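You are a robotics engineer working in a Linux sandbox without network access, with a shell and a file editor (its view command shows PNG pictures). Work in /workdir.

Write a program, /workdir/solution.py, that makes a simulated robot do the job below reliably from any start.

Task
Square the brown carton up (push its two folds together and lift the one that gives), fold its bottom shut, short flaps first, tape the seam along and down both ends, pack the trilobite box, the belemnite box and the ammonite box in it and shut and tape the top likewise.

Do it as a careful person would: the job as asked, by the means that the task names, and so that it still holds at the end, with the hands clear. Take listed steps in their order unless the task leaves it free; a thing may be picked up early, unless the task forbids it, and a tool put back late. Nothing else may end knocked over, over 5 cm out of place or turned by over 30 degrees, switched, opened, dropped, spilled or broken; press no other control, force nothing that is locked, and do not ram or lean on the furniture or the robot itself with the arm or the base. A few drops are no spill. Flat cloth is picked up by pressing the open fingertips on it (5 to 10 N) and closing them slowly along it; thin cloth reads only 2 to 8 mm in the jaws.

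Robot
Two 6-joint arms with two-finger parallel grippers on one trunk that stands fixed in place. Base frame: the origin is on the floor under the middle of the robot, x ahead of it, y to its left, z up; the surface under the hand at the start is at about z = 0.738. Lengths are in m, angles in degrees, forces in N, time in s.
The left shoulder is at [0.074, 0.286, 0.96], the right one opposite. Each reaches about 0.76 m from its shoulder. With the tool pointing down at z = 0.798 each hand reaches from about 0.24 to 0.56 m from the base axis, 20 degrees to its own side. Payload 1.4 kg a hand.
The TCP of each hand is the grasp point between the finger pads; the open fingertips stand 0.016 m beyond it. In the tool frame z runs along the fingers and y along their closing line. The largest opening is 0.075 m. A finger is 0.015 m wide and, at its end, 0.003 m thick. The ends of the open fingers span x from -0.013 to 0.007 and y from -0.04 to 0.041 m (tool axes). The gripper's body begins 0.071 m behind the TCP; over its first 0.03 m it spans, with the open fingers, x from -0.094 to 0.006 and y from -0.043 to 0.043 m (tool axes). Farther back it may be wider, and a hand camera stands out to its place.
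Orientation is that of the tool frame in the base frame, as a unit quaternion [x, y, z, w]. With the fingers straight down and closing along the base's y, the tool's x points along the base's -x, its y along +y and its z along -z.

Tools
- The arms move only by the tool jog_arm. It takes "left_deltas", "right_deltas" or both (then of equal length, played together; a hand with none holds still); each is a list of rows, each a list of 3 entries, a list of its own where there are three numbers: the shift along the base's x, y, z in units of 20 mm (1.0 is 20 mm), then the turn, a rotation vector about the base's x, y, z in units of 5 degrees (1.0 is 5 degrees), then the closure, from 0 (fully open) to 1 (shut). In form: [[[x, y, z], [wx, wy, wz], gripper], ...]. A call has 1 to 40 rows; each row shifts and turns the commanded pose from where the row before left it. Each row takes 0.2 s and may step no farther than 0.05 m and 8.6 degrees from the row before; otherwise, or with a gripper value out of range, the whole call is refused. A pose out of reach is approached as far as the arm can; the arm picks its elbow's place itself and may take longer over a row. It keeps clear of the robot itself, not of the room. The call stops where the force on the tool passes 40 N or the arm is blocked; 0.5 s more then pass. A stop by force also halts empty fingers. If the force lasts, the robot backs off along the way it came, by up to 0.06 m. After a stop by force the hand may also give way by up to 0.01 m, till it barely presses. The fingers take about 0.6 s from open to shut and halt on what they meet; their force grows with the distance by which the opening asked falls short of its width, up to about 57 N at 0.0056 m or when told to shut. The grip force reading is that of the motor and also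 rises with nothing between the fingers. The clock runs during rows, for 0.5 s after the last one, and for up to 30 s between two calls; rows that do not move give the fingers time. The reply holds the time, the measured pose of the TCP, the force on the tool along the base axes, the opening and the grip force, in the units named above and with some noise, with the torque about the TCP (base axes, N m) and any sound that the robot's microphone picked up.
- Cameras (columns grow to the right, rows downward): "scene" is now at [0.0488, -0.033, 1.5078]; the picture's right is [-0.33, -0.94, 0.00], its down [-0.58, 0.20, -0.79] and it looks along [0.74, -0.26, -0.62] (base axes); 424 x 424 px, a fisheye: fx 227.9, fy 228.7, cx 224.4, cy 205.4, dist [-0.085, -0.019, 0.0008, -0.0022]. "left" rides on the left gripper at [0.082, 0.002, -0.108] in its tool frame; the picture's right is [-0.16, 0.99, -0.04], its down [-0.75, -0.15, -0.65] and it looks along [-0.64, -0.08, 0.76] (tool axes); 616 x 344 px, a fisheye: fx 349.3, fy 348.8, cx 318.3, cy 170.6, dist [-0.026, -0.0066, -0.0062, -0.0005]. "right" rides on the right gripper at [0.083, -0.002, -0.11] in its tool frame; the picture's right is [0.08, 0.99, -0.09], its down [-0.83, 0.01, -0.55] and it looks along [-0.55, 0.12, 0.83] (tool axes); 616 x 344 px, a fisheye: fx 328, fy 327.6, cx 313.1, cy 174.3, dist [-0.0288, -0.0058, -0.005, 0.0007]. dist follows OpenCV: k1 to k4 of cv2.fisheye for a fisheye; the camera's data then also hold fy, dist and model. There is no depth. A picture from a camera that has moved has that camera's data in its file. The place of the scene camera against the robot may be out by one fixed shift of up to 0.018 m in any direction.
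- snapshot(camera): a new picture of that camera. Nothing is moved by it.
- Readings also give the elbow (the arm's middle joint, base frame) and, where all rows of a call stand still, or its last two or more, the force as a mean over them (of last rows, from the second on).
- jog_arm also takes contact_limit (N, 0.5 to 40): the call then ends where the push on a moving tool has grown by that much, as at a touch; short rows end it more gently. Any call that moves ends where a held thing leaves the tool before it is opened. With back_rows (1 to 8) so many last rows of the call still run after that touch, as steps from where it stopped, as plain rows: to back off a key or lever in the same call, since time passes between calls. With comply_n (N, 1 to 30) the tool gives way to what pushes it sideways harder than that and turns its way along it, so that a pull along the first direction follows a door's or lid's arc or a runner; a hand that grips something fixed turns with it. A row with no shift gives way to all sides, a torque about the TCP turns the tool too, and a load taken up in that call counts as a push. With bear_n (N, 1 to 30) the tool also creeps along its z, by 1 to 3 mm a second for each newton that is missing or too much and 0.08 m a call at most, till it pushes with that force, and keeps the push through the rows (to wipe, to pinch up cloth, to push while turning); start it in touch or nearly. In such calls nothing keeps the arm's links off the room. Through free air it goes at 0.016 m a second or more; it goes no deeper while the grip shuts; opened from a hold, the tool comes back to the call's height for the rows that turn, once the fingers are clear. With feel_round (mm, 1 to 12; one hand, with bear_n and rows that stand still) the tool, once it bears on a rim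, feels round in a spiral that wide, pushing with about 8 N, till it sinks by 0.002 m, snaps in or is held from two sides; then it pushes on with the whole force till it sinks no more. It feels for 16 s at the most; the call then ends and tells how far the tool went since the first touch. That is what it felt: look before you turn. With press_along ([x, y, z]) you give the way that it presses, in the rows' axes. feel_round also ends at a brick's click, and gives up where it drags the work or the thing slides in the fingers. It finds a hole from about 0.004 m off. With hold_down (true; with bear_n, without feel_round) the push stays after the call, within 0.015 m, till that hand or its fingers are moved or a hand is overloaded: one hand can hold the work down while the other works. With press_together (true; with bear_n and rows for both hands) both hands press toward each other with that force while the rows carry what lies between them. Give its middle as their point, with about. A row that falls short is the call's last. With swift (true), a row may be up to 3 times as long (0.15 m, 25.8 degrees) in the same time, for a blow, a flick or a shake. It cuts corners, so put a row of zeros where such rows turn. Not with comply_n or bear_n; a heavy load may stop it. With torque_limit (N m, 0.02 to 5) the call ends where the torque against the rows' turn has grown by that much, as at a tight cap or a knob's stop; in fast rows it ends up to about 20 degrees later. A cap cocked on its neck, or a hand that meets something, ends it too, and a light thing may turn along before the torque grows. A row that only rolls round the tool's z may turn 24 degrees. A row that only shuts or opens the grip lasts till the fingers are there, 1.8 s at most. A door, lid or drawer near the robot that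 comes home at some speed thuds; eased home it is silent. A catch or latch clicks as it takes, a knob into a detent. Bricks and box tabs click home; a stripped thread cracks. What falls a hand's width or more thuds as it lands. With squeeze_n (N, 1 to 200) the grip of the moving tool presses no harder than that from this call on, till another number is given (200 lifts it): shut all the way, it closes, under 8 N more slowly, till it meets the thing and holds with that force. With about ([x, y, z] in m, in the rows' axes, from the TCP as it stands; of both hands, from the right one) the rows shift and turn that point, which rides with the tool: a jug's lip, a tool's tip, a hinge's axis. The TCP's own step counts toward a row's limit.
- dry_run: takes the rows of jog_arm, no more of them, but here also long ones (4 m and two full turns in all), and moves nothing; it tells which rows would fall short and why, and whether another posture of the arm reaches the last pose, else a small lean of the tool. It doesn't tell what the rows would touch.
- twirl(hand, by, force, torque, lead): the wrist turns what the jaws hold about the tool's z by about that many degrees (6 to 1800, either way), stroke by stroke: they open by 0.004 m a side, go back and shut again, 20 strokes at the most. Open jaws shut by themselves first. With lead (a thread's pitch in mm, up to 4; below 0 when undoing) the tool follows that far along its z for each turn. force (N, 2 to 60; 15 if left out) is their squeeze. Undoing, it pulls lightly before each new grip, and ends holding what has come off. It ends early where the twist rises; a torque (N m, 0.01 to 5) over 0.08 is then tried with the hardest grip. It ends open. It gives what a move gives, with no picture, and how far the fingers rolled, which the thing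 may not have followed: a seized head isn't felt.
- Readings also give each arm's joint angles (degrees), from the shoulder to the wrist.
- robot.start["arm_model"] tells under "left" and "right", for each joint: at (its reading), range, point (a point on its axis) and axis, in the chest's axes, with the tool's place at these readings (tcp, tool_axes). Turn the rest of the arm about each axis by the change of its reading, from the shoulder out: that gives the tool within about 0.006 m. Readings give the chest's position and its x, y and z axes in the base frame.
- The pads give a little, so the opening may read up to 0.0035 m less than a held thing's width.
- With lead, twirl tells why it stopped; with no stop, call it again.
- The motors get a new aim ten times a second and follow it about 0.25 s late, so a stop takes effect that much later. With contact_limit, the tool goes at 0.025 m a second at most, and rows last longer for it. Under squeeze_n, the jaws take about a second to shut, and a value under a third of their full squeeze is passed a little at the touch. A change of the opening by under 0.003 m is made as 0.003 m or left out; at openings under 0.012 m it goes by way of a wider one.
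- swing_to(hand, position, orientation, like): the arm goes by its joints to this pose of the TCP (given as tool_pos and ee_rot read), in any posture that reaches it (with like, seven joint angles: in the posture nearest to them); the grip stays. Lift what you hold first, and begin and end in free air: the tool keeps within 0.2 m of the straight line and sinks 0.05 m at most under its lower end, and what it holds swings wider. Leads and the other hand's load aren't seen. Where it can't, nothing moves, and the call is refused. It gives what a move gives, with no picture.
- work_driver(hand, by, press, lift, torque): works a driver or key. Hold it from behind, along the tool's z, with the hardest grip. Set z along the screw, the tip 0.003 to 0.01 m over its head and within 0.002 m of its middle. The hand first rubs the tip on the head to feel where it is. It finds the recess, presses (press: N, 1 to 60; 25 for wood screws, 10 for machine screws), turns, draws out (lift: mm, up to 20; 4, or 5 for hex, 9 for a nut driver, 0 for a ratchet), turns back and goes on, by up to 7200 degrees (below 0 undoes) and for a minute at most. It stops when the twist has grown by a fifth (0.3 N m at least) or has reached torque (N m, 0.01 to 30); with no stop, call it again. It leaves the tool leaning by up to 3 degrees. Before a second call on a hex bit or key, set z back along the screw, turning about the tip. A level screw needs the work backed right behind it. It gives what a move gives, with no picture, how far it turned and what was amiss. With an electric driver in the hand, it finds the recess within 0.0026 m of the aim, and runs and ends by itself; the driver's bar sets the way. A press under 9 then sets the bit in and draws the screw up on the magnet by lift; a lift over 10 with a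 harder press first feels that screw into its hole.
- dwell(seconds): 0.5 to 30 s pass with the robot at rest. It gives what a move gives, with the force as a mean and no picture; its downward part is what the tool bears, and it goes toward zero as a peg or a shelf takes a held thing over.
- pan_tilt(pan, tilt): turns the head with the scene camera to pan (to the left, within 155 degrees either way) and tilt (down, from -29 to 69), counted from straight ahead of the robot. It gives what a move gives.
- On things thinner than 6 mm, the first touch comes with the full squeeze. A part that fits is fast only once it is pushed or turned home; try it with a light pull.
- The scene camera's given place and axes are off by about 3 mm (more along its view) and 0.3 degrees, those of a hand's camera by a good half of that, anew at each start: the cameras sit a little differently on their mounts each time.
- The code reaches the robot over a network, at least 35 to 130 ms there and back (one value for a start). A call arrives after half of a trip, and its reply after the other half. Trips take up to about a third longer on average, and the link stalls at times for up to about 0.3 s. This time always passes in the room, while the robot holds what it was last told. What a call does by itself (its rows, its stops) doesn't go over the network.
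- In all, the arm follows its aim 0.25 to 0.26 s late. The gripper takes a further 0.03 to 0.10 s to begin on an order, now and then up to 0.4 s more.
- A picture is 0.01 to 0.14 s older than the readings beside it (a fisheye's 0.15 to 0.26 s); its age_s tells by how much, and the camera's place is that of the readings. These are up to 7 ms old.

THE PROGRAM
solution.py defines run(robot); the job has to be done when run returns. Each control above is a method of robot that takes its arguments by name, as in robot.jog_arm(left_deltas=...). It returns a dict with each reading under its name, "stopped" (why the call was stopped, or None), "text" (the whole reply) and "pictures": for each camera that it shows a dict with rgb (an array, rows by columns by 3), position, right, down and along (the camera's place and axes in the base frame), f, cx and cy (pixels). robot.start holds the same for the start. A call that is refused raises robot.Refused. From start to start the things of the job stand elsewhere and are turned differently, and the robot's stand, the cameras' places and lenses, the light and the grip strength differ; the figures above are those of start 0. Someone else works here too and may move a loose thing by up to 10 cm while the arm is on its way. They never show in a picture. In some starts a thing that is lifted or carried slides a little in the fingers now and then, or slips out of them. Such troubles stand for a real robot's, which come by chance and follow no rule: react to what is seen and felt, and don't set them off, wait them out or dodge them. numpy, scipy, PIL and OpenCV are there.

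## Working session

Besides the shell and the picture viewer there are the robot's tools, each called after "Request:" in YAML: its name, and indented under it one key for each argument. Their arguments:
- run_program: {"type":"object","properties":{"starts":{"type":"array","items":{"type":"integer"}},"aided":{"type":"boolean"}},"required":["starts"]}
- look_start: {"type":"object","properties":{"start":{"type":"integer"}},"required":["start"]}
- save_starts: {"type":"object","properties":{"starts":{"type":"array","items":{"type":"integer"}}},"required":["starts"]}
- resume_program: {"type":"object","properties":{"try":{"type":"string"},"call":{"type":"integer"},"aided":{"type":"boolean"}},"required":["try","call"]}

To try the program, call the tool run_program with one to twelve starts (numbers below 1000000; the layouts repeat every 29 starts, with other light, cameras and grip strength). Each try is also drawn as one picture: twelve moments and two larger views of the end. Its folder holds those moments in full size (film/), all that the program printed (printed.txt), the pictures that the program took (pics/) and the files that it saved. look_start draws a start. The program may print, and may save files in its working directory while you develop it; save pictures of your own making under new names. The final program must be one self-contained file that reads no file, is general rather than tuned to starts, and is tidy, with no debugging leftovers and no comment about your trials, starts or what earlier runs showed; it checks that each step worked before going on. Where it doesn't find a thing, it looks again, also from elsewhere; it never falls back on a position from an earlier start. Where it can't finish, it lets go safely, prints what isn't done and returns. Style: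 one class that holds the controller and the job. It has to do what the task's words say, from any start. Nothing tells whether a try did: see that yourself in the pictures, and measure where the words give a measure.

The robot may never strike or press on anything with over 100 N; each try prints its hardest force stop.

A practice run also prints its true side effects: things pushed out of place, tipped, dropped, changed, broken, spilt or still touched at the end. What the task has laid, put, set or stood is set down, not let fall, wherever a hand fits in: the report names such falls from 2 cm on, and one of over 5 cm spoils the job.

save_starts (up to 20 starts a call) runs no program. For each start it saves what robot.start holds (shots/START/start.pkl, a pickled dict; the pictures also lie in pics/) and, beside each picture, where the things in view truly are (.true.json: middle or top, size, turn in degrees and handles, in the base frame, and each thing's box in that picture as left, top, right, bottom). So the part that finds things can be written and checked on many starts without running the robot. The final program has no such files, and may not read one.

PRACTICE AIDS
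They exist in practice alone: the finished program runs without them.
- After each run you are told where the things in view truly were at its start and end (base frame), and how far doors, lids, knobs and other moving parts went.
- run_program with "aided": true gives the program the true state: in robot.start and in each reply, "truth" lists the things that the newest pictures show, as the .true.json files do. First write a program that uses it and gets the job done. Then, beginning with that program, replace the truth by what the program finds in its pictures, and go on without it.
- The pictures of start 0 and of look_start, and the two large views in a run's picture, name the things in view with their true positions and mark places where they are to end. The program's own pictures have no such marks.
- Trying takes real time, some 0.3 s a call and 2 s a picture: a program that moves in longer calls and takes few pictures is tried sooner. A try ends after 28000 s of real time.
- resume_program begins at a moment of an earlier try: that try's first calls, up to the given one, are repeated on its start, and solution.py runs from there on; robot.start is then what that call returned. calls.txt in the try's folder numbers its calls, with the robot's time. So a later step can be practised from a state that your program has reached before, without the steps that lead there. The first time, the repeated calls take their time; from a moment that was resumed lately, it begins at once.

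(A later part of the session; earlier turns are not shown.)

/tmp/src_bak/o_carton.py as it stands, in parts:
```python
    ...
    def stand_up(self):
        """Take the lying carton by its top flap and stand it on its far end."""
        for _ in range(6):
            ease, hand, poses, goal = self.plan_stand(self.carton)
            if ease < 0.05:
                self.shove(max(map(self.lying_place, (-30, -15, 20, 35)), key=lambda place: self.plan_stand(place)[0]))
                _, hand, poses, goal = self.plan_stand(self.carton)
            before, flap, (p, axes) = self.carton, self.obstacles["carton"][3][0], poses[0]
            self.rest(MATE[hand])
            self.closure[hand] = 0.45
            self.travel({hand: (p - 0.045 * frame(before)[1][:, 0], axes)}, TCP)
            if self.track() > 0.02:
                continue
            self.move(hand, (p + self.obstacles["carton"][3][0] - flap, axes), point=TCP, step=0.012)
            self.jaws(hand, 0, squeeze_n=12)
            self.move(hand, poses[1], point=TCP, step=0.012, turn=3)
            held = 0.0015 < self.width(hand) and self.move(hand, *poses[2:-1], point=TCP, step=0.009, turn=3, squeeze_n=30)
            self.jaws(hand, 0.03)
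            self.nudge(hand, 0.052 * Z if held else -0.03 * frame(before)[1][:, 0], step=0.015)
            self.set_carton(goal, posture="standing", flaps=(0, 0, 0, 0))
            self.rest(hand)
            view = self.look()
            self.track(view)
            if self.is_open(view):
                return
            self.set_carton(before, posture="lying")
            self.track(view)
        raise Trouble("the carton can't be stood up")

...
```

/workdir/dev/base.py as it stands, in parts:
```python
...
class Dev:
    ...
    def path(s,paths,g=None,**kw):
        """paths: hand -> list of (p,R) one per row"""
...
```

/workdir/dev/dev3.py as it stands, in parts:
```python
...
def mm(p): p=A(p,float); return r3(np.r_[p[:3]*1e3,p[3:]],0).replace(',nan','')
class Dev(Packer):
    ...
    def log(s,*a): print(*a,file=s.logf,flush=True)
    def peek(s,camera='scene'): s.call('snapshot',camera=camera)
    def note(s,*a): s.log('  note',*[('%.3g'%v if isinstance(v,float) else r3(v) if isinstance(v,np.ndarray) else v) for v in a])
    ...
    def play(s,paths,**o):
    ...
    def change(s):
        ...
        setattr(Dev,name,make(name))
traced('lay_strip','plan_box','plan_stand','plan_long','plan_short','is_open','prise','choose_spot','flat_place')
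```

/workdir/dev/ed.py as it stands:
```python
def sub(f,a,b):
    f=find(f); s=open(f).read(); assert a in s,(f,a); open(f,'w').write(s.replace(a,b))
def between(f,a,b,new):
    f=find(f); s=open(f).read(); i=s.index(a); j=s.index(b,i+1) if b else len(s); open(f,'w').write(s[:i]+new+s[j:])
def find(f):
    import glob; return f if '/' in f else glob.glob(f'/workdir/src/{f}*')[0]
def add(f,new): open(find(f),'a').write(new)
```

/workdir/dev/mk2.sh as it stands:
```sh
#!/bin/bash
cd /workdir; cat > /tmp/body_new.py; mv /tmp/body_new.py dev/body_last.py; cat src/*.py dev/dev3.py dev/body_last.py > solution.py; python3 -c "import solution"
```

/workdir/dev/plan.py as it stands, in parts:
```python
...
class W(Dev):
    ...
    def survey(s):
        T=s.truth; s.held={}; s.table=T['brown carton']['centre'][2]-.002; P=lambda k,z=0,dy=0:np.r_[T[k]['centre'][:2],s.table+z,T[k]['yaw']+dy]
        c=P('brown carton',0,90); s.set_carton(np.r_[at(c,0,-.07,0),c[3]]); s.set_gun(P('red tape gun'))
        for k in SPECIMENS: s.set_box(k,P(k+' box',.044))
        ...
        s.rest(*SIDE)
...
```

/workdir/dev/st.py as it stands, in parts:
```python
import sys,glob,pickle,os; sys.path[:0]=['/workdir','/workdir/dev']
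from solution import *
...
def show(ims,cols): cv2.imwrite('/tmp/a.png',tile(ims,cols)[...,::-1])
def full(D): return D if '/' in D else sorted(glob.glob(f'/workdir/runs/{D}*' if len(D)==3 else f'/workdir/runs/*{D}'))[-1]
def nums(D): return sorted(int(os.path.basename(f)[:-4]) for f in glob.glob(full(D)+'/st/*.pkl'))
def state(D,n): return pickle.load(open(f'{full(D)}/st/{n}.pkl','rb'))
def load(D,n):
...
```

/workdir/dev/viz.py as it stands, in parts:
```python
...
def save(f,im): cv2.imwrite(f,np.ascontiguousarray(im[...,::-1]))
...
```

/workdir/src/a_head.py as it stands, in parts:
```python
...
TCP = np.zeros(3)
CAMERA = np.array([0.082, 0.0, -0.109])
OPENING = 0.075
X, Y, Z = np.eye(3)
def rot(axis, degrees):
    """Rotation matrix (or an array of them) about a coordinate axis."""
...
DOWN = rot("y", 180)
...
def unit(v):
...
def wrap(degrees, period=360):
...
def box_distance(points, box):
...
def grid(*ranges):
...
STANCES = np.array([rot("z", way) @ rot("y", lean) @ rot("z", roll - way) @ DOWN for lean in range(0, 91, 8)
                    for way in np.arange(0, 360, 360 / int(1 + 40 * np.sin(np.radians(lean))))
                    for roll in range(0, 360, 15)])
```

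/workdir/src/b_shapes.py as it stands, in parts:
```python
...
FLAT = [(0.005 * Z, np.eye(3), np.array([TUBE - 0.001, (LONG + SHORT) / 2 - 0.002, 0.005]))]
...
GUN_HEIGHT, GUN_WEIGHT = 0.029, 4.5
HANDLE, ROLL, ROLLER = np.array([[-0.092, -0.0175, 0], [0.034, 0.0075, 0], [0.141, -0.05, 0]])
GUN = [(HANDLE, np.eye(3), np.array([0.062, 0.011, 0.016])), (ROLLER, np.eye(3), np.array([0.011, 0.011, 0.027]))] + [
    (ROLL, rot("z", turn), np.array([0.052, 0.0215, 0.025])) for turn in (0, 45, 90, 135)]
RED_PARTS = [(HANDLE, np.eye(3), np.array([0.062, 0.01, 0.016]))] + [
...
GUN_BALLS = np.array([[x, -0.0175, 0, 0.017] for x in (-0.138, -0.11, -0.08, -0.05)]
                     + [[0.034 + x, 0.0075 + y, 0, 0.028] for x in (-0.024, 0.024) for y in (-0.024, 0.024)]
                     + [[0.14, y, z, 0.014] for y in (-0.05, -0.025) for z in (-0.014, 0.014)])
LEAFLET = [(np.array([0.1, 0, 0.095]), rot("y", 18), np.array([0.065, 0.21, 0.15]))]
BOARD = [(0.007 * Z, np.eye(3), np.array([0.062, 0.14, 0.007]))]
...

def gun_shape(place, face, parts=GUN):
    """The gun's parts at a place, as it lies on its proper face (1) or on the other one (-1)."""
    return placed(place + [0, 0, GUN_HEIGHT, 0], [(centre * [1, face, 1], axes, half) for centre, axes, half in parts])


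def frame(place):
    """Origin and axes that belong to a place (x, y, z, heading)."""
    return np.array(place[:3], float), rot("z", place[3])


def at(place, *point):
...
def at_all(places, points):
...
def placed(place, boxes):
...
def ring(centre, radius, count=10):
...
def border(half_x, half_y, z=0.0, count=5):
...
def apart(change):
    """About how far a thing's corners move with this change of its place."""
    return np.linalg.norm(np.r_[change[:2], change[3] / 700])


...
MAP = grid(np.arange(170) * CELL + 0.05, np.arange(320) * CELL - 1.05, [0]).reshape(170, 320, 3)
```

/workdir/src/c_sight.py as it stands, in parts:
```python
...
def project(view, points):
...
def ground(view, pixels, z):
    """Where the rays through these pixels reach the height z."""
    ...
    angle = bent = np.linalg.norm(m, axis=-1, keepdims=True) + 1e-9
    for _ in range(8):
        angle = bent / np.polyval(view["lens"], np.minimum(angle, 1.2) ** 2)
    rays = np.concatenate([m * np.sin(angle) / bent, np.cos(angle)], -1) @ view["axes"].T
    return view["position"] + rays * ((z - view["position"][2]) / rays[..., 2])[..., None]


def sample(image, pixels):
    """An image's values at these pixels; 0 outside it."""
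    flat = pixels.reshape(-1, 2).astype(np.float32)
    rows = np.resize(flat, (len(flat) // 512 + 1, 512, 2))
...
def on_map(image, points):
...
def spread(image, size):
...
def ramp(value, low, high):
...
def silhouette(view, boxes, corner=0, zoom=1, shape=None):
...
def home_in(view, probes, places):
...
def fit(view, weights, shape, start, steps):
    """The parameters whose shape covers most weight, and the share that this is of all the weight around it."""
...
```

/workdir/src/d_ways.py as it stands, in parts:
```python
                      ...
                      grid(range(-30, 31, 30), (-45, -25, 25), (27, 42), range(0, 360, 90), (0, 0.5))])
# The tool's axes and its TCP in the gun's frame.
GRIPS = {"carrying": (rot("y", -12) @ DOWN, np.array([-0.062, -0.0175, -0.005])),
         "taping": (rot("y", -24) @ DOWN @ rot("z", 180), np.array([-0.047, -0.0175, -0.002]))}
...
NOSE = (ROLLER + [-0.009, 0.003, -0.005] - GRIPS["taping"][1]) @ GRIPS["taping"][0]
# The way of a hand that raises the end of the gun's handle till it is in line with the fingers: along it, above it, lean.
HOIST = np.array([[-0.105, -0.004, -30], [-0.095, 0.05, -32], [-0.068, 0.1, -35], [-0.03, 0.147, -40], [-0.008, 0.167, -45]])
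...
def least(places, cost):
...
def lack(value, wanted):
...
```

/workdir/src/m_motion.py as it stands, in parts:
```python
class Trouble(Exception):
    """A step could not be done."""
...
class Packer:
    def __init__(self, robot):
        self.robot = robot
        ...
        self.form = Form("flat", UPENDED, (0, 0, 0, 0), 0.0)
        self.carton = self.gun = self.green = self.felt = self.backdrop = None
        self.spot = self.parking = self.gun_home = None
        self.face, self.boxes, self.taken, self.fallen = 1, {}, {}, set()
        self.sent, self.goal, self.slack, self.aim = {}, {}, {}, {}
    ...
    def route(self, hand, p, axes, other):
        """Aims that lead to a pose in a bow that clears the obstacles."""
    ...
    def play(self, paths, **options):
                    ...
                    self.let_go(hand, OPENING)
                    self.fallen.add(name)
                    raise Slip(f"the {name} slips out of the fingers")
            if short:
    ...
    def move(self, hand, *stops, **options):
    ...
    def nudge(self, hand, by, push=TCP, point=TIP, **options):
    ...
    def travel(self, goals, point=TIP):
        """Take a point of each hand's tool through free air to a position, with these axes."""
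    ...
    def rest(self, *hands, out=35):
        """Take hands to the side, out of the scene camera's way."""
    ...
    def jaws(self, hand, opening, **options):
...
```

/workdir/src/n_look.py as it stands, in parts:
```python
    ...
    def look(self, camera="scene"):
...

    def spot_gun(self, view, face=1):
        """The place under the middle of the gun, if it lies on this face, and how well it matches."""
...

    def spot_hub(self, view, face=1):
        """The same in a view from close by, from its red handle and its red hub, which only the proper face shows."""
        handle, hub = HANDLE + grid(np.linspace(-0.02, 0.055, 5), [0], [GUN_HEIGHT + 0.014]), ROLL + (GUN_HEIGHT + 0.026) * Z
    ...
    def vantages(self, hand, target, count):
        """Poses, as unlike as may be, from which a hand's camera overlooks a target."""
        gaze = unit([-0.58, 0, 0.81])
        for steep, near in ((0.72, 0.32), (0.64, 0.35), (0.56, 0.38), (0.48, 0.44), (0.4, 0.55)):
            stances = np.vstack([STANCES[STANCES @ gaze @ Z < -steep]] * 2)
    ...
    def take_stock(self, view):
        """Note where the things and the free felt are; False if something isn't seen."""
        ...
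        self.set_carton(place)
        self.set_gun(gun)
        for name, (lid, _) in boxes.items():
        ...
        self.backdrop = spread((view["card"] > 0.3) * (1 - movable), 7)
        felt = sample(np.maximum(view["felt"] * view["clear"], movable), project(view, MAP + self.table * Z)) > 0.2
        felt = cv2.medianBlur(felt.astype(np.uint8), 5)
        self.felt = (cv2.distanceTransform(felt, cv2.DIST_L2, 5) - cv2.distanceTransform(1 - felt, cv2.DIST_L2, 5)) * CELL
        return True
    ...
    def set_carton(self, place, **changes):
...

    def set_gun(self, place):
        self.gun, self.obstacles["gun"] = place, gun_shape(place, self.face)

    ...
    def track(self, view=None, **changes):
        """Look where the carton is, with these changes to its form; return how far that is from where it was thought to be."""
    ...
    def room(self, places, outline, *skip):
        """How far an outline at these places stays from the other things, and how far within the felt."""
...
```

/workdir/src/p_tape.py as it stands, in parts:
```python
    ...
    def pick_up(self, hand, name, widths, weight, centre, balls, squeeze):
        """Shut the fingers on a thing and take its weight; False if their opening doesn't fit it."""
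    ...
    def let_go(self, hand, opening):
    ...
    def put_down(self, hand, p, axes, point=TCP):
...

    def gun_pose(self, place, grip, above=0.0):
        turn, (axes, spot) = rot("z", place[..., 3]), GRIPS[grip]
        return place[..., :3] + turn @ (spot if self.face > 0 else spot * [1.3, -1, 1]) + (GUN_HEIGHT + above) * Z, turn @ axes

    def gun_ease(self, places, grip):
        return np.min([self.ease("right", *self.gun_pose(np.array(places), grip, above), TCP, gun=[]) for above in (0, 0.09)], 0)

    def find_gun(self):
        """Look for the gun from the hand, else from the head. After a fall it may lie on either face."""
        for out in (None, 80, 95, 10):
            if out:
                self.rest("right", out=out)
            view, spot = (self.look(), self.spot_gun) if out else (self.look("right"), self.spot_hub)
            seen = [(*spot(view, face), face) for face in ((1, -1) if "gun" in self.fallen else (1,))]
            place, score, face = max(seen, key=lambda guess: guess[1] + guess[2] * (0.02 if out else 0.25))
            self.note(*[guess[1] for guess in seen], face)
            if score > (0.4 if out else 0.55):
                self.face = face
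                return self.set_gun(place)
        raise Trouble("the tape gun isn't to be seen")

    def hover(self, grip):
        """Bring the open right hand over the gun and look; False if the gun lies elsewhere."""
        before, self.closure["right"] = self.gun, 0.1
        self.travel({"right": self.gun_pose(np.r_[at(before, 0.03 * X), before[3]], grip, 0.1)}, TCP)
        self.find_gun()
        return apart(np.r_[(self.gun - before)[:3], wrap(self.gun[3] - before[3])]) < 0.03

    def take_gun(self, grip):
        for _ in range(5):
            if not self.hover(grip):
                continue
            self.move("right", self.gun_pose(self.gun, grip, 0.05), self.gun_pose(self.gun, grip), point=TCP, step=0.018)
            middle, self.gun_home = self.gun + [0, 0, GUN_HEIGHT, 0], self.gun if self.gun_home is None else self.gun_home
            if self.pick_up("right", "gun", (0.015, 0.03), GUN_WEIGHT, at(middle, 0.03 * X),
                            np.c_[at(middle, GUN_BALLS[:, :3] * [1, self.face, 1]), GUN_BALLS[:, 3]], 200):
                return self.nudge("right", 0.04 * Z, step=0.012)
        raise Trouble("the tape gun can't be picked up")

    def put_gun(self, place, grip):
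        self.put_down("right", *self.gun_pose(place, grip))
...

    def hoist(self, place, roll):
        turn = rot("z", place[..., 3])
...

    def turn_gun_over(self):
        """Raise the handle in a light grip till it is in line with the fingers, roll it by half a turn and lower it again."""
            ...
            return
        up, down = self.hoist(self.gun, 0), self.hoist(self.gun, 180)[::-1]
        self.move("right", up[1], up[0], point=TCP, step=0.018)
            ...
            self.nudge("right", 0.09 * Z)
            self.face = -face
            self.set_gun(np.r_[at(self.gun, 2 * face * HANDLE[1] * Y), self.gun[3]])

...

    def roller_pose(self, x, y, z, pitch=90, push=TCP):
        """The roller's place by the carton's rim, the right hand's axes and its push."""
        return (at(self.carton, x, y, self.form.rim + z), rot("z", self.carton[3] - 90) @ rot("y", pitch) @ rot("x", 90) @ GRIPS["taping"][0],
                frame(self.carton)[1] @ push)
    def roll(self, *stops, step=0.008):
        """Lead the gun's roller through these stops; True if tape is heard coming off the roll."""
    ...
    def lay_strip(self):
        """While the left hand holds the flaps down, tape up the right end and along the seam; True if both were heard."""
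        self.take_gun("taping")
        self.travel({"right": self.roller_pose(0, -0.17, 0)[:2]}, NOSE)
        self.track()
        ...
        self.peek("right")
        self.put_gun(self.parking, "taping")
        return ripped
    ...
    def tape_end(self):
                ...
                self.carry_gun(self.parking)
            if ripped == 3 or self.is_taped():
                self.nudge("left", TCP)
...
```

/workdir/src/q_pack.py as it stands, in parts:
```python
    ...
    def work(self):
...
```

View /tmp/a.png

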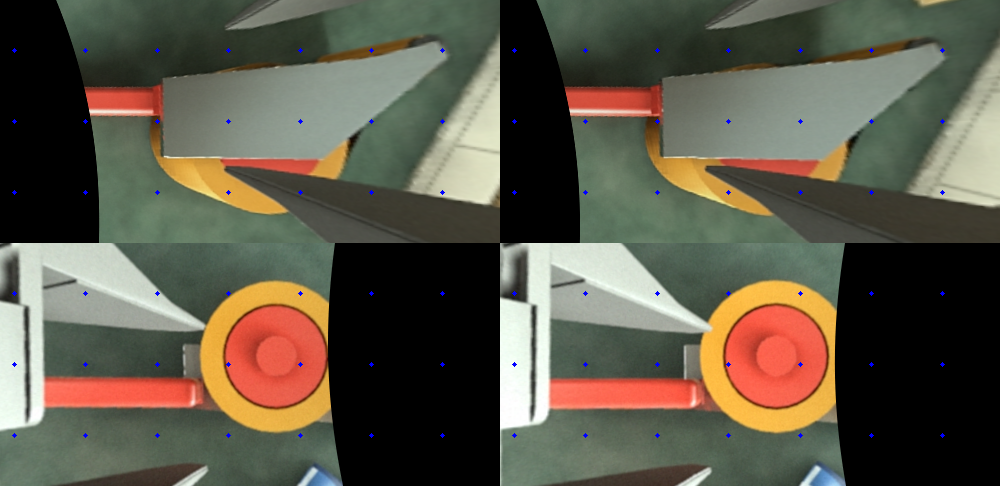

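```bash
cd /workdir && cp -r src /tmp/src_094 && grep -n "fallen\|GRIPS\|spot_gun\|gaze" src/*.py | cut -c1-110 && cat > /tmp/e.py <<'E'
import sys; sys.path.insert(0,'/workdir/dev')
from ed import *
sub('a_','CAMERA = np.array([0.082, 0.0, -0.109])\n','CAMERA, GAZE = np.array([[0.082, 0.0, -0.109], [-0.582, 0.0, 0.813]])\n')
sub('n_','        gaze = unit([-0.58, 0, 0.81])\n','')
sub('n_','@ gaze','@ GAZE')
sub('b_','(ROLLER, np.eye(3), np.array([0.011, 0.011, 0.027]))] + [','\n       (np.array([0.105, -0.037, 0]), rot("z", -10), np.array([0.047, 0.016, 0.025]))] + [')
sub('b_','np.array([0.062, 0.011, 0.016])), \n','np.array([0.062, 0.011, 0.016])),\n')
sub('b_','LEAFLET = [','''# The gun's axes and the height of its middle as it lies on its proper face (1), on the other one (-1), or stands on its rim.
RESTS = {1: (np.eye(3), GUN_HEIGHT), -1: (rot("x", 180), GUN_HEIGHT), 2: (rot("y", -6) @ rot("x", 90), 0.046),
         3: (rot("y", 142) @ rot("x", 90), 0.082), 4: (rot("y", 201) @ rot("x", 90), 0.05)}
LEAFLET = [''')
between('b_','def gun_shape','def frame','''def gun_shape(place, face, parts=GUN):
    turn, height = RESTS[face]
    return placed(place, [(turn @ centre + height * Z, turn @ axes, half) for centre, axes, half in parts])


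''')
between('d_',"# The tool's axes and its TCP in the gun's frame.","# The way of a hand that raises",'''# A grip on the gun is the TCP in the gun's frame, the hand's lean lengthways, its tilt sideways and its roll.
TAPING = np.array([-0.047, HANDLE[1], -0.002, -24, 0, 180])
CARRYING = np.array([[-0.062, HANDLE[1], -0.005, lean, 0, roll] for roll, leans in ((0, (-12, -24, -36)), (180, (-24, -8, 8, 24)))
                     for lean in leans])
DRAGGING = np.vstack([grid(along, [across], [above], leans, range(-24, 25, 12), (0, 180)) for along, across, above, leans in (
    ((-0.07, -0.125), HANDLE[1], 0.008, range(-56, 25, 16)), ([0.145], -0.043, 0.02, range(-8, 57, 16)))])
# The tool's axes in the gun's frame and the roller in the tool's frame; the gun sags a little in the taping grip.
TAPING_AXES = rot("y", TAPING[3]) @ DOWN @ rot("z", TAPING[5])
NOSE = (ROLLER + [-0.009, 0.003, -0.005] - TAPING[:3]) @ TAPING_AXES
''')
between('n_','    def spot_gun','    def spot_hub','''    def spot_gun(self, view):
        """The place under the middle of the lying gun, and how well it matches."""
        thing, lift = np.max([view["card"], view["red"], view["glare"], (1 - view["felt"]) / 2], 0), GUN_HEIGHT * Z
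        handle = HANDLE + lift + grid(np.linspace(-0.052, 0.045, 6), [0], [0.008])
        around = np.vstack([handle[:5] + 0.034 * Y, handle[:5] - 0.034 * Y, handle[:1] - 0.03 * X, ring(ROLL + lift, 0.09)[[2, 3, 7, 8]]])
        place, score = home_in(view, [(spread(view["red"], 3), handle), (thing, ring(ROLL + lift, 0.046)), (1 - thing, around)],
                               self.places(0.015, range(-180, 180, 10)))
        fitted = fit(view, (2 * thing - 1) * view["clear"], lambda p: gun_shape(p, 1), place, [0.004, 0.004, 0, 2])[0]
        return (fitted if np.linalg.norm(fitted[:2] - place[:2]) < 0.025 else place), score

    def spot_stray_gun(self, view):
        """The same for a gun that rests anyhow where bare felt was seen before, and the way in which it rests."""
        others = silhouette(view, sum((self.obstacles.get(name, []) for name in ("carton", *self.boxes)), []))
        free = self.bare * view["clear"] * (1 - spread(others, 9))
        thing = np.max([view["card"], view["red"], ramp(view["tint"][..., 0], 0.3, 0.7)], 0)
        middle = ground(view, cv2.minMaxLoc(cv2.GaussianBlur(view["card"] * free, (0, 0), 8))[3], self.table + 0.04)
        guesses = []
        for face, (turn, _) in RESTS.items():
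            for way in range(0, 360, 45):
                place, score = fit(view, (2 * thing - 1) * free, lambda p: gun_shape(p, face),
                                   np.r_[(middle - rot("z", way) @ turn @ ROLL)[:2], self.table, way], [0.016, 0.016, 0, 16])
                handle = silhouette(view, gun_shape(place, face, GUN[:1])) * free
                guesses.append((place, score + 0.1 * (handle * view["red"]).sum() / (handle.sum() + 20), face))
        return max(guesses, key=lambda guess: guess[1])

''')
sub('n_','''    def spot_hub(self, view, face=1):
        """The same in a view from close by, from its red handle and its red hub, which only the proper face shows."""''','''    def spot_hub(self, view, face):
        """The gun in a view from close by, by its red handle and its red hub, which only the proper face shows."""''')
sub('n_','''        felt = sample(np.maximum(view["felt"] * view["clear"], movable), project(view, MAP + self.table * Z)) > 0.2
        felt = cv2.medianBlur(felt.astype(np.uint8), 5)
''','''        felt = np.maximum(view["felt"] * view["clear"], movable)
        self.bare = 1 - spread(cv2.medianBlur((felt < 0.2).astype(np.uint8), 3), 3)
        felt = cv2.medianBlur((sample(felt, project(view, MAP + self.table * Z)) > 0.2).astype(np.uint8), 5)
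''')
sub('m_','self.felt = self.backdrop = None','self.felt = self.bare = self.backdrop = None')
sub('n_','''    def set_gun(self, place):
        self.gun, self.obstacles["gun"] = place, gun_shape(place, self.face)''','''    def set_gun(self, place, face):
        self.gun, self.face, self.obstacles["gun"] = place, face, gun_shape(place, face)''')
sub('n_','self.set_gun(gun)','self.set_gun(gun, 1)')
between('p_','    def gun_pose','    def hoist','''    def gun_pose(self, place, grip, above=0.0):
        """The pose for a grip; where the side plate is on top, the handle is taken farther back."""
        turn, spot = rot("z", place[..., 3]), grip[..., :3] * [1, self.face, 1] - 0.018 * X * (self.face < 0) * (grip[..., :1] < 0)
        return (place[..., :3] + (turn @ spot[..., None])[..., 0] + (GUN_HEIGHT + above) * Z,
                turn @ rot("x", grip[..., 4]) @ rot("y", grip[..., 3]) @ DOWN @ rot("z", grip[..., 5]))

    def gun_ease(self, places, grips):
        return np.min([self.ease("right", *self.gun_pose(places, grips, above), TCP, gun=[]) for above in (0, 0.08)], 0)

    def gun_crowding(self, places):
        """How much the gun at these places is too near other things or off the felt."""
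        things = self.room(places, GUN_BALLS[:, :3] + 0.02 * Z, "gun")[0]
        head, handle = (self.room(places, outline)[1] for outline in (np.vstack([ring(ROLL, 0.055), GUN_BALLS[-4:, :3]]), GUN_BALLS[:4, :3]))
        return lack(things, 0.04) + lack(head, 0.02) + lack(handle, -0.03)

    def find_gun(self):
        """Look for the gun from the head, with the right arm out of the way."""
        for out in (80, 105, 10, 45):
            self.rest("right", out=out)
            view = self.look()
            self.track(view)
            place, score, face = self.spot_stray_gun(view)
            self.note("gun", place, score, face)
            if score > 0.45:
                return self.set_gun(place, face)
        raise Trouble("the tape gun isn't to be seen")

    def hover(self, grip):
        """Bring the open right hand over the gun and look; False if the gun lies otherwise than it was thought to."""
        before, face, self.closure["right"] = self.gun, self.face, 0.1
        p, axes = self.gun_pose(before, grip, 0.1)
        self.travel({"right": (np.r_[(at(before, -0.03 * X) - axes @ (CAMERA + 0.22 * GAZE))[:2], p[2]], axes)}, TCP)
        view = self.look("right")
        place, score, seen = max([(*self.spot_hub(view, side), side) for side in ((1, -1) if self.fallen else (1,))],
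                                 key=lambda guess: guess[1] + guess[2] / 4)
        self.note("hub", place, score, seen)
        if score > 0.55:
            self.set_gun(place, seen)
        else:
            self.find_gun()
        return self.face == face and apart(self.gun - before) < 0.03

    def take_gun(self, grip):
        """Look at the gun from close by and pick it up; False if that didn't work."""
        if not self.hover(grip):
            return False
        self.travel({"right": self.gun_pose(self.gun, grip, 0.07)}, TCP)
        self.move("right", self.gun_pose(self.gun, grip), point=TCP, step=0.018)
        middle, self.gun_home = self.gun + [0, 0, GUN_HEIGHT, 0], self.gun if self.gun_home is None else self.gun_home
        if self.pick_up("right", "gun", (0.015, 0.028), GUN_WEIGHT, at(middle, 0.03 * X),
                        np.c_[at(middle, GUN_BALLS[:, :3] * [1, self.face, 1]), GUN_BALLS[:, 3]], 200):
            self.nudge("right", 0.04 * Z, step=0.012)
        return "right" in self.taken

    def put_gun(self, place, grip):
        self.put_down("right", *self.gun_pose(place, grip))
        self.set_gun(place, self.face)

    def plan_gun(self, target, grips, turns):
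        """The grip and the place with which the gun gets nearest to a target, making up these shares of its turn; and their ease."""
        shares = grid(np.linspace(1, 0.2, 5), turns)
        places = self.gun + shares[:, [0, 0, 0, 1]] * np.r_[(target - self.gun)[:3], wrap(target[3] - self.gun[3])]
        ease = np.minimum(self.gun_ease(self.gun, grips), self.gun_ease(places[:, None], grips))
        cost = 8 * lack(ease, 0.1) + np.abs(grips[:, 4]) / 60 + (4 * self.gun_crowding(places) * (shares.min(1) < 1) - shares.mean(1))[:, None]
        where, which = np.unravel_index(cost.argmin(), cost.shape)
        return grips[which], places[where], ease[where, which]

    def move_gun(self, target):
        """Bring the lying gun nearer to a place; True if it is then seen to lie there."""
        grip, place, ease = self.plan_gun(target, CARRYING, np.linspace(1, 0, 5))
        if ease < -0.05:
            self.drag_gun(target)
        elif self.take_gun(grip):
            self.put_gun(place, grip)
            return apart(place - target) < 0.001 and self.hover(grip)
        return False

    def drag_gun(self, target):
        """Pinch the gun where the hand can reach it, and drag it toward a place."""
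        grip, place, ease = self.plan_gun(target, DRAGGING, [0])
        if ease < -0.4:
            raise Trouble("the tape gun is out of reach")
        self.closure["right"] = 0.0
        self.travel({"right": self.gun_pose(self.gun, grip, 0.07)}, TCP)
        self.move("right", self.gun_pose(self.gun, grip), point=TCP, step=0.018)
        self.jaws("right", 0, squeeze_n=15)
        self.move("right", self.gun_pose(place, grip), point=TCP, step=0.015)
        self.jaws("right", OPENING)
        self.nudge("right", 0.08 * Z)
        self.set_gun(place, self.face)
        self.find_gun()

    def topple_gun(self):
        """Draw the fingertips across the roll at a height at which they meet only a gun that stands on its rim."""
        middle, across = at(self.gun, RESTS[self.face][0] @ ROLL * [1, 1, 0] + 0.088 * Z), frame(self.gun)[1][:, 1]
        way = middle + np.outer([-0.085, 0.06], across if across @ (self.parking[:3] - middle) > 0 else -across)
        stances = STANCES[np.abs(STANCES[..., 1] @ across) > 0.7]
        ease = self.ease("right", way[:, None], stances, touch=(), gun=[], other=self.aim["left"]).min(0)
        if ease.max() > -0.3:
            axes, self.closure["right"] = least(stances, lack(ease, 0.5) + stances[:, 2, 2] - np.abs(stances[..., 1] @ across) / 2), 1.0
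            self.travel({"right": (way[0] + 0.08 * Z, axes)})
            self.move("right", (way[0], axes), (way[1], axes), (way[1] + 0.08 * Z, axes), step=0.015)
            self.find_gun()

''')
between('p_','    def turn_gun_over','        up, down = self.hoist','''    def turning_place(self):
        places = self.places(0.02, range(0, 91, 10), self.parking, 0.1)
        things, felt = self.room(places, np.vstack([border(0.15, 0.06, 0.02), [0.02 * Z]]), "gun")
        ease = np.min([self.ease("right", *pose, TCP, gun=[]) for roll in (0, 180) for pose in self.hoist(places, roll)], 0)
        return least(places, 8 * lack(things, 0.03) + 5 * lack(felt, 0.01) + lack(ease, 0.6))

    def turn_gun_over(self):
        """Raise the handle in a light grip till it is in line with the fingers, roll it by half a turn and lower it again."""
''')
between('p_','            self.face = -face\n','    def roller_pose','''            self.set_gun(np.r_[at(self.gun, 2 * self.face * HANDLE[1] * Y), self.gun[3]], -self.face)

    def park_gun(self, flat_spot):
        """Lay the gun out of the carton's way, turned so that the hand can take it for taping."""
        places = self.places(0.02, range(10, 81, 10), self.gun, 0.25)
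        busy = [box for place in (self.carton, flat_spot) for box in placed(place, FLAT + [(-0.22 * Y, np.eye(3), np.array([0.08, 0.05, 0.1]))])]
        busy += placed(self.spot, [(-0.08 * Y, np.eye(3), np.array([0.13, 0.16, 0.1]))])
        clear = np.min([box_distance(at_all(places, GUN_BALLS[:, :3]), box) - GUN_BALLS[:, 3] for box in busy], (0, 2))
        ease = np.minimum(self.gun_ease(places, TAPING), self.gun_ease(places, CARRYING[0]))
        self.parking = least(places, np.linalg.norm((places - self.gun) * [1, 1, 0, 0.001], axis=1) + lack(ease, 0.5) + 3 * lack(ease, 0.2)
                             + 8 * self.gun_crowding(places) + 4 * lack(clear, 0.02))
        self.carry_gun(self.parking)

    def carry_gun(self, place):
        """Bring the gun to a place, lying on its proper face, also after a fall."""
        for _ in range(20):
            with suppress(Slip):
                if "gun" not in self.obstacles:
                    self.fallen = True
                    self.find_gun()
                    self.topple_gun()
                elif self.face > 1:
                    self.topple_gun()
                elif self.face < 0:
                    if self.move_gun(self.turning_place()):
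                        self.turn_gun_over()
                elif self.move_gun(place):
                    self.fallen = False
                    return
        raise Trouble("the tape gun can't be brought to its place")

''')
sub('p_','@ GRIPS["taping"][0],','@ TAPING_AXES,')
sub('p_','        self.take_gun("taping")\n','')
sub('p_','self.put_gun(self.parking, "taping")','self.put_gun(self.parking, TAPING)')
between('p_','        for _ in range(6):\n            try:\n                ripped +=','            if ripped == 3','''        for _ in range(8):
            try:
                if not self.take_gun(TAPING):
                    self.carry_gun(self.parking)
                    continue
                ripped += self.lay_strip()
            except Slip:
                self.carry_gun(self.parking)
''')
sub('m_','self.fallen = 1, {}, {}, set()','self.fallen = 1, {}, {}, False')
sub('m_','                    self.fallen.add(name)\n','')
sub('b_','np.r_[change[:2], change[3] / 700]','np.r_[change[:2], wrap(change[3]) / 700]')
E
python3 /tmp/e.py && dev/re && grep -n "set_gun\|apart(" src/o_carton.py | cut -c1-150; cat dev/t_park.py
```

```text
src/d_ways.py:12:GRIPS = {"carrying": (rot("y", -12) @ DOWN, np.array([-0.062, -0.0175, -0.005])),
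src/d_ways.py:15:NOSE = (ROLLER + [-0.009, 0.003, -0.005] - GRIPS["taping"][1]) @ GRIPS["taping"][0]
src/m_motion.py:24:        self.face, self.boxes, self.taken, self.fallen = 1, {}, {}, set()
src/m_motion.py:200:                    self.fallen.add(name)
src/n_look.py:55:    def spot_gun(self, view, face=1):
src/n_look.py:104:        gaze = unit([-0.58, 0, 0.81])
src/n_look.py:106:            stances = np.vstack([STANCES[STANCES @ gaze @ Z < -steep]] * 2)
src/n_look.py:107:            poses = target - stances @ CAMERA - stances @ gaze * np.repeat([near, near + 0.0
src/n_look.py:150:        gun, gun_score = self.spot_gun(view)
src/p_tape.py:181:        turn, (axes, spot) = rot("z", place[..., 3]), GRIPS[grip]
src/p_tape.py:192:            view, spot = (self.look(), self.spot_gun) if out else (self.look("right"), self.
src/p_tape.py:193:            seen = [(*spot(view, face), face) for face in ((1, -1) if "gun" in self.fallen e
src/p_tape.py:225:        grip = max(GRIPS, key=lambda grip: min(*self.gun_ease([self.gun, place], grip), 0.1)
src/p_tape.py:266:        ease = np.min([self.gun_ease(places, grip) for grip in GRIPS], 0)
src/p_tape.py:278:                    return self.fallen.discard("gun")
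src/p_tape.py:285:        return (at(self.carton, x, y, self.form.rim + z), rot("z", self.carton[3] - 90) @ ro
102:            if apart(goal - self.carton) < within:
113:            if apart(error) < 0.03:
164:        if apart(self.flank(half, place, axes, 0.011)) > 0.006:
301:            if apart(error) > 0.03:
from plan import *
for s in map(int,sys.argv[1:]):
    F=Fake(*truth(s)); os.chdir('/tmp'); d=W(F); d.E=[]; d.step=0; d.survey(); d.spot=d.choose_spot(); goal=d.flat_place(); g0=d.gun
    d.carry_gun=lambda p:None; d.park_gun(goal); d.set_gun(d.parking); c0=d.carton; d.set_carton(goal); half=.17
    E=[d.stance(hand, at(goal, grid([0], -side * (half + np.array([0.002, 0.011])), [0.006])), squeeze_axes(side, goal[3], 0, 31 - 4 * side), touch=("table", "carton", "board"))[1] for hand,side in SIDE.items()]
    print(s,'spot',mm(d.spot[:2]),'room%.0f'%(1e3*d.room(d.spot[None],ring(.01*Z,.125,24),'carton','gun')[0][0]),'flat',mm(goal[[0,1]]),goal[3],'gun',mm(g0[:2]),'->',mm(d.parking[:2]),d.parking[3],r3(E,2))
```

```bash
cd /workdir && cat > dev/t_stray.py <<'E'
from st import *
import time
def bare(D,d):
    n0=[n for n in nums(D) if n<60 and os.path.exists(f'{full(D)}/v{n:03d}_scene.png') and state(D,n)['shot'][3].startswith('survey')][-1]
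    e=load(D,[n for n in nums(D) if n>n0 and os.path.exists(f'{full(D)}/v{n:03d}_scene.png')][0]); e.take_stock(view(e,state(D,n0))); return e.bare
ims=[]
for a in sys.argv[1:]:
    D,ns=a.split(':'); D=D.replace('/','_start'); b=None
    for n in map(int,ns.split(',')):
        d=load(D,n); st=state(D,n); d.set_carton(d.carton)
        if getattr(d,'bare',None) is None: b=d.bare=bare(D,d) if b is None else b
        v=view(d,st); t0=time.process_time(); pl,sc,f=d.spot_stray_gun(v); t=st['truth'].get('red tape gun')
        print(D[-4:],n,mm(pl),'%.2f'%sc,f,'true',t and (mm(np.r_[t['centre'],t['yaw'],t['tilt']]),t['n']),'%.1fs'%(time.process_time()-t0))
        c=project(v,pl[:3]+.04*Z).astype(int)-45; c=np.clip(c,0,424-90)
        im=cv2.resize(v['rgb'][c[1]:c[1]+90,c[0]:c[0]+90]*(.6+.4*d.bare[c[1]:c[1]+90,c[0]:c[0]+90,None]),None,fx=3,fy=3).astype(np.uint8).copy()
        cv2.drawContours(im,cv2.findContours(silhouette(v,gun_shape(pl,f),c,3,im.shape[:2]),cv2.RETR_LIST,1)[0],-1,(0,255,255)); ims.append(im)
show(ims,4)
E
cd dev && python3 t_stray.py 094/2040:230 094/2041:160,162,164 090/2035:140 2>&1 | tail; grep -n -A12 'left the tool' ../runs/093_start2035/log.txt | grep '#' | head -3
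```

```text
2041 162 [209,-317,733,265] 0.84 3 true ('[499,-371,885,77,91]', 150) 2.3s
2041 164 [207,-182,733,86] 0.84 4 true ('[499,-371,885,77,91]', 150) 2.3s
Traceback (most recent call last):
  File "/workdir/dev/t_stray.py", line 11, in <module>
    if getattr(d,'bare',None) is None: b=d.bare=bare(D,d) if b is None else b
                                                ~~~~^^^^^
  File "/workdir/dev/t_stray.py", line 4, in bare
    n0=[n for n in nums(D) if n<60 and os.path.exists(f'{full(D)}/v{n:03d}_scene.png') and state(D,n)['shot'][3].startswith('survey')][-1]
       ~~~~~~~~~~~~~~~~~~~~~~~~~~~~~~~~~~~~~~~~~~~~~~~~~~~~~~~~~~~~~~~~~~~~~~~~~~~~~~~~~~~~~~~~~~~~~~~~~~~~~~~~~~~~~~~~~~~~~~~~~~~~~~~^^^^
IndexError: list index out of range
198-  # 177 right 
201-  # 179 scene 
204-  # 182 right 
```

View /tmp/a.png

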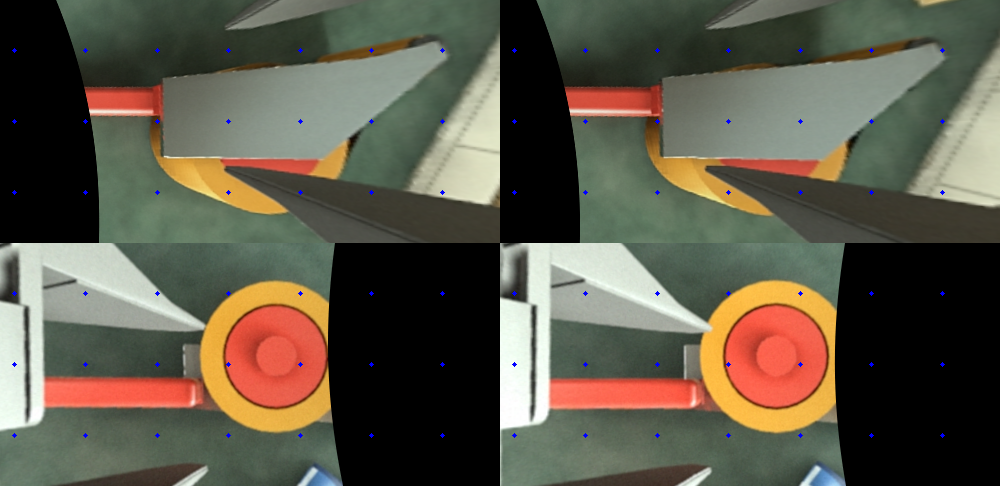

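```bash
cd /workdir/dev && python3 t_stray.py 094/2040:230 094/2041:160,164 093/2035:179 2>&1 | tail
```

```text
2040 230 [556,-723,740,123] 0.34 -1 true ('[489,-429,1035,59,90]', 220) 2.2s
2041 160 [207,-183,733,86] 0.83 4 true ('[499,-371,885,77,91]', 150) 2.3s
2041 164 [207,-182,733,86] 0.84 4 true ('[499,-371,885,77,91]', 150) 2.2s
2035 179 [270,-540,743,107] 0.83 -1 true ('[287,-649,808,19,1]', 169) 2.2s
```

View /tmp/a.png

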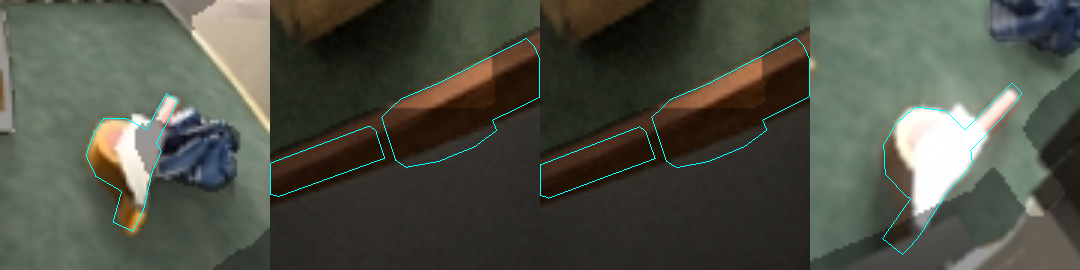

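```bash
cd /workdir && cat > /tmp/e.py <<'E'
import sys; sys.path.insert(0,'/workdir/dev')
from ed import *
between('n_','    def spot_flat','        place, score = home_in(view, [(view["card"], grid(np.linspace(-0.1','''    def table_top(self, view):
        """A map of how far the felt reaches, also under the things."""
        felt = sample(view["felt"] * view["clear"], project(view, MAP + self.table * Z)) > 0.5
        felt = cv2.medianBlur(felt.astype(np.uint8), 13)
        return cv2.fillConvexPoly(felt, cv2.convexHull(cv2.findNonZero(felt)), 1)

    def spot_flat(self, view):
        """The place of the flat carton's middle, and how well it matches."""
        places = self.places(0.02, range(-60, 120, 8))
        places = places[on_map(self.table_top(view), places) > 0.5]
''')
between('n_','        felt = np.maximum(view["felt"] * view["clear"], movable)','        self.felt = (','''        pixels = np.indices(movable.shape)[::-1].transpose(1, 2, 0)
        fixed = (view["felt"] < 0.2) * view["clear"] * (1 - movable) + (on_map(self.table_top(view), ground(view, pixels, self.table)) < 1)
        self.bare = 1 - spread(cv2.medianBlur((fixed > 0).astype(np.uint8), 3), 3)
        felt = sample(np.maximum(view["felt"] * view["clear"], movable), project(view, MAP + self.table * Z)) > 0.2
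        felt = cv2.medianBlur(felt.astype(np.uint8), 5)
''')
between('n_','        free = self.bare *','    def spot_hub','''        free = self.bare * view["clear"] * (1 - spread(others, 9))
        thing = np.max([view["card"], view["red"], ramp(view["tint"][..., 0], 0.3, 0.7)], 0)
        weights = np.minimum(2 * thing - 1, free) * view["clear"]
        middle = ground(view, cv2.minMaxLoc(cv2.GaussianBlur((view["card"] + thing) * free, (0, 0), 8))[3], self.table + 0.04)
        guesses = []
        for face, (turn, _) in RESTS.items():
            for way in range(0, 360, 45):
                place, score = fit(view, weights, lambda p: gun_shape(p, face),
                                   np.r_[(middle - rot("z", way) @ turn @ ROLL)[:2], self.table, way], [0.016, 0.016, 0, 16])
                whole, handle = (silhouette(view, gun_shape(place, face, parts)) for parts in (GUN, GUN[:1]))
                guesses.append((place, (score + cv2.mean(weights, whole)[0]) / 2 + cv2.mean(view["red"] * free, handle)[0] / 10, face))
        return max(guesses, key=lambda guess: guess[1])

''')
E
python3 /tmp/e.py && dev/re && cd dev && python3 t_stray.py 094/2040:230 094/2041:160,164 093/2035:179 2>&1 | tail
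```

```text
2040 230 [556,-723,740,122] 0.74 -1 true ('[489,-429,1035,59,90]', 220) 2.1s
2041 160 [638,-555,733,327] 0.72 4 true ('[499,-371,885,77,91]', 150) 2.2s
2041 164 [600,255,733,237] 0.43 3 true ('[499,-371,885,77,91]', 150) 2.2s
2035 179 [270,-541,743,107] 0.76 -1 true ('[287,-649,808,19,1]', 169) 2.1s
```

View /tmp/a.png

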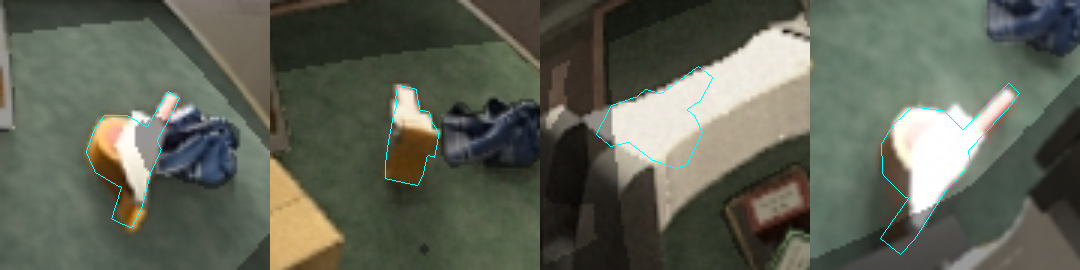

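```bash
cd /workdir && sed -i 's/if score > 0.45:\n                return self.set_gun/X/' src/p_tape.py && python3 - <<'E'
import sys; sys.path.insert(0,'/workdir/dev')
from ed import *
sub('p_','if score > 0.45:\n                return self.set_gun','if score > 0.52:\n                return self.set_gun')
sub('/workdir/dev/dev3.py',"'choose_spot','flat_place')","'choose_spot','flat_place','plan_gun')")
E
dev/re; cd dev; python3 - <<'E'
import sys; sys.argv=sys.argv[:1]
src=open('t_stray.py').read().split('ims=[]')[0]; exec(src)
for s in (2040,2041): np.save(f'/workdir/dev/bare_{s}.npy',bare(f'094_start{s}',None))
E
cd ..; cat > dev/body_drop.py <<'E'
def drops(d,seed,count):
    rng=np.random.default_rng(seed)
    try:
        if 'gun' not in d.obstacles: d.carry_gun(d.parking); d.log('== recovered',d.n)
        for k in range(count):
            while not d.take_gun(TAPING): d.carry_gun(d.parking)
            kind=(k+seed)%4
            if kind==3:
                p,a=d.roller_pose(0,-0.17,0)[:2]; path=d.route('right',p-a@NOSE,a,d.aim['left']); d.play({'right':path[:int(len(path)*rng.uniform(.4,.85))]})
            else:
                d.travel({'right':d.roller_pose(0,-0.17,0)[:2]},NOSE)
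                if kind==1: d.roll((0,-0.13,-0.052),step=.015)
                if kind==2: d.roll((0,-0.13,0.03),(0,rng.uniform(-.09,-.02),0.025,85),step=.015)
            d.peek(); d.log('== drop',kind,d.n); d.jaws('right',.03); d.let_go('right',OPENING); d.carry_gun(d.parking); d.log('== recovered',d.n)
        d.log('== DONE')
    except (Trouble,d.robot.Refused) as e: d.log('TROUBLE',e)
E
(cat dev/body_drop.py; cat <<'E'
def run(robot):
    s,n=(2040,228) if robot.start['t']>380 else (2041,158)
    d=Dev(robot,f'094_start{s}',n); d.bare=np.load(f'/workdir/dev/bare_{s}.npy'); drops(d,s,3)
E
) | dev/mk2.sh
```

```text
(no output)
```

Request:
resume_program:
  try: "094_start2041"
  call: 158
  aided: true

```text
start 2041: the program ran to its end; ended at 539 s after 131 calls; force stops 1, the hardest at 40 N; side effects: polish cloth was pushed out of place; loan back bottom is still touched; loan front bottom is still touched; picture: runs/095_start2041/film.png
truly, at the start (base frame, m): brown carton middle [0.416, -0.108, 0.735], turned -110.0 degrees; trilobite box middle [0.287, 0.093, 0.76], turned -77.0 degrees; brown carton inside top [0.379, -0.094, 0.806], turned -110.0 degrees; belemnite box middle [0.367, 0.122, 0.76], turned -37.0 degrees; ammonite box middle [0.451, 0.127, 0.76], turned -83.0 degrees; loan board middle [0.373, 0.118, 0.739], turned 104.0 degrees; brown carton back bottom flap middle [0.291, -0.211, 0.743], turned to 0.0 degrees (shut 90.0, open 0.0); brown carton front bottom flap middle [0.34, -0.08, 0.735], turned to 0.0 degrees (shut 90.0, open 0.0); brown carton left bottom flap middle [0.354, -0.053, 0.741], turned to 0.0 degrees (shut 90.0, open 0.0); brown carton back wall middle [0.368, -0.239, 0.743], turned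 to 178.0 degrees (shut 90.0, open 0.0); brown carton left wall middle [0.426, -0.08, 0.741], turned to 2.0 degrees (shut 90.0, open 0.0); brown carton back top flap middle [0.444, -0.267, 0.743], turned to 0.0 degrees (shut 90.0, open 0.0); brown carton front top flap middle [0.492, -0.136, 0.735], turned to 0.0 degrees (shut 90.0, open 0.0); brown carton left top flap middle [0.499, -0.106, 0.741], turned to 0.0 degrees (shut 90.0, open 0.0)
truly, at the end (base frame, m): brown carton middle [0.385, -0.212, 0.849], turned -78.0 degrees; trilobite box middle [0.287, 0.093, 0.76], turned -77.0 degrees; brown carton inside top [0.455, -0.196, 0.889], turned -78.0 degrees; belemnite box middle [0.367, 0.122, 0.76], turned -37.0 degrees; ammonite box middle [0.451, 0.127, 0.76], turned -83.0 degrees; brown carton left bottom flap middle [0.44, -0.135, 0.891], turned to 90.0 degrees (shut 90.0, open 0.0); brown carton back bottom flap middle [0.491, -0.194, 0.895], turned to 89.5 degrees (shut 90.0, open 0.0); brown carton left wall middle [0.434, -0.1, 0.849], turned to 87.5 degrees (shut 90.0, open 0.0); brown carton front bottom flap middle [0.42, -0.204, 0.895], turned to 90.4 degrees (shut 90.0, open 0.0); brown carton back wall middle [0.526, -0.187, 0.849], turned to 92.5 degrees (shut 90.0, open 0.0); brown carton right bottom flap middle [0.471, -0.264, 0.891], turned to 90.0 degrees (shut 90.0, open 0.0); red tape gun middle [0.462, -0.582, 0.76], turned 38.0 degrees; brown carton left top flap middle [0.434, -0.1, 0.772], turned to 0.0 degrees (shut 90.0, open 0.0); brown carton back top flap middle [0.526, -0.187, 0.768], turned to 0.9 degrees (shut 90.0, open 0.0); brown carton front top flap middle [0.385, -0.212, 0.768], turned to 0.5 degrees (shut 90.0, open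 0.0); brown carton right wall middle [0.477, -0.299, 0.849], turned to 87.5 degrees (shut 90.0, open 0.0)
truly, parts that move: brown carton back bottom flap turns from 90 (shut) to 0 (open) degrees: 0 at the start, -12.4 to 90.4 on the way, 89.5 at the end; brown carton front bottom flap turns from 90 (shut) to 0 (open) degrees: 0 at the start, -0.1 to 90.4 on the way, 90.4 at the end; brown carton left bottom flap turns from 90 (shut) to 0 (open) degrees: 0 at the start, 0 to 112.7 on the way, 90 at the end; brown carton back wall turns from 90 (shut) to 0 (open) degrees: 178 at the start, 45 to 178 on the way, 92.5 at the end; brown carton left wall turns from 90 (shut) to 0 (open) degrees: 2 at the start, 2 to 135 on the way, 87.5 at the end; brown carton back top flap turns from 90 (shut) to 0 (open) degrees: 0 at the start, 0 to 3.7 on the way, 0.9 at the end; brown carton front top flap turns from 90 (shut) to 0 (open) degrees: 0 at the start, -2.2 to 2 on the way, 0.5 at the end; brown carton left top flap turns from 90 (shut) to 0 (open) degrees: 0 at the start, 0 to 0 on the way, 0 at the end
```

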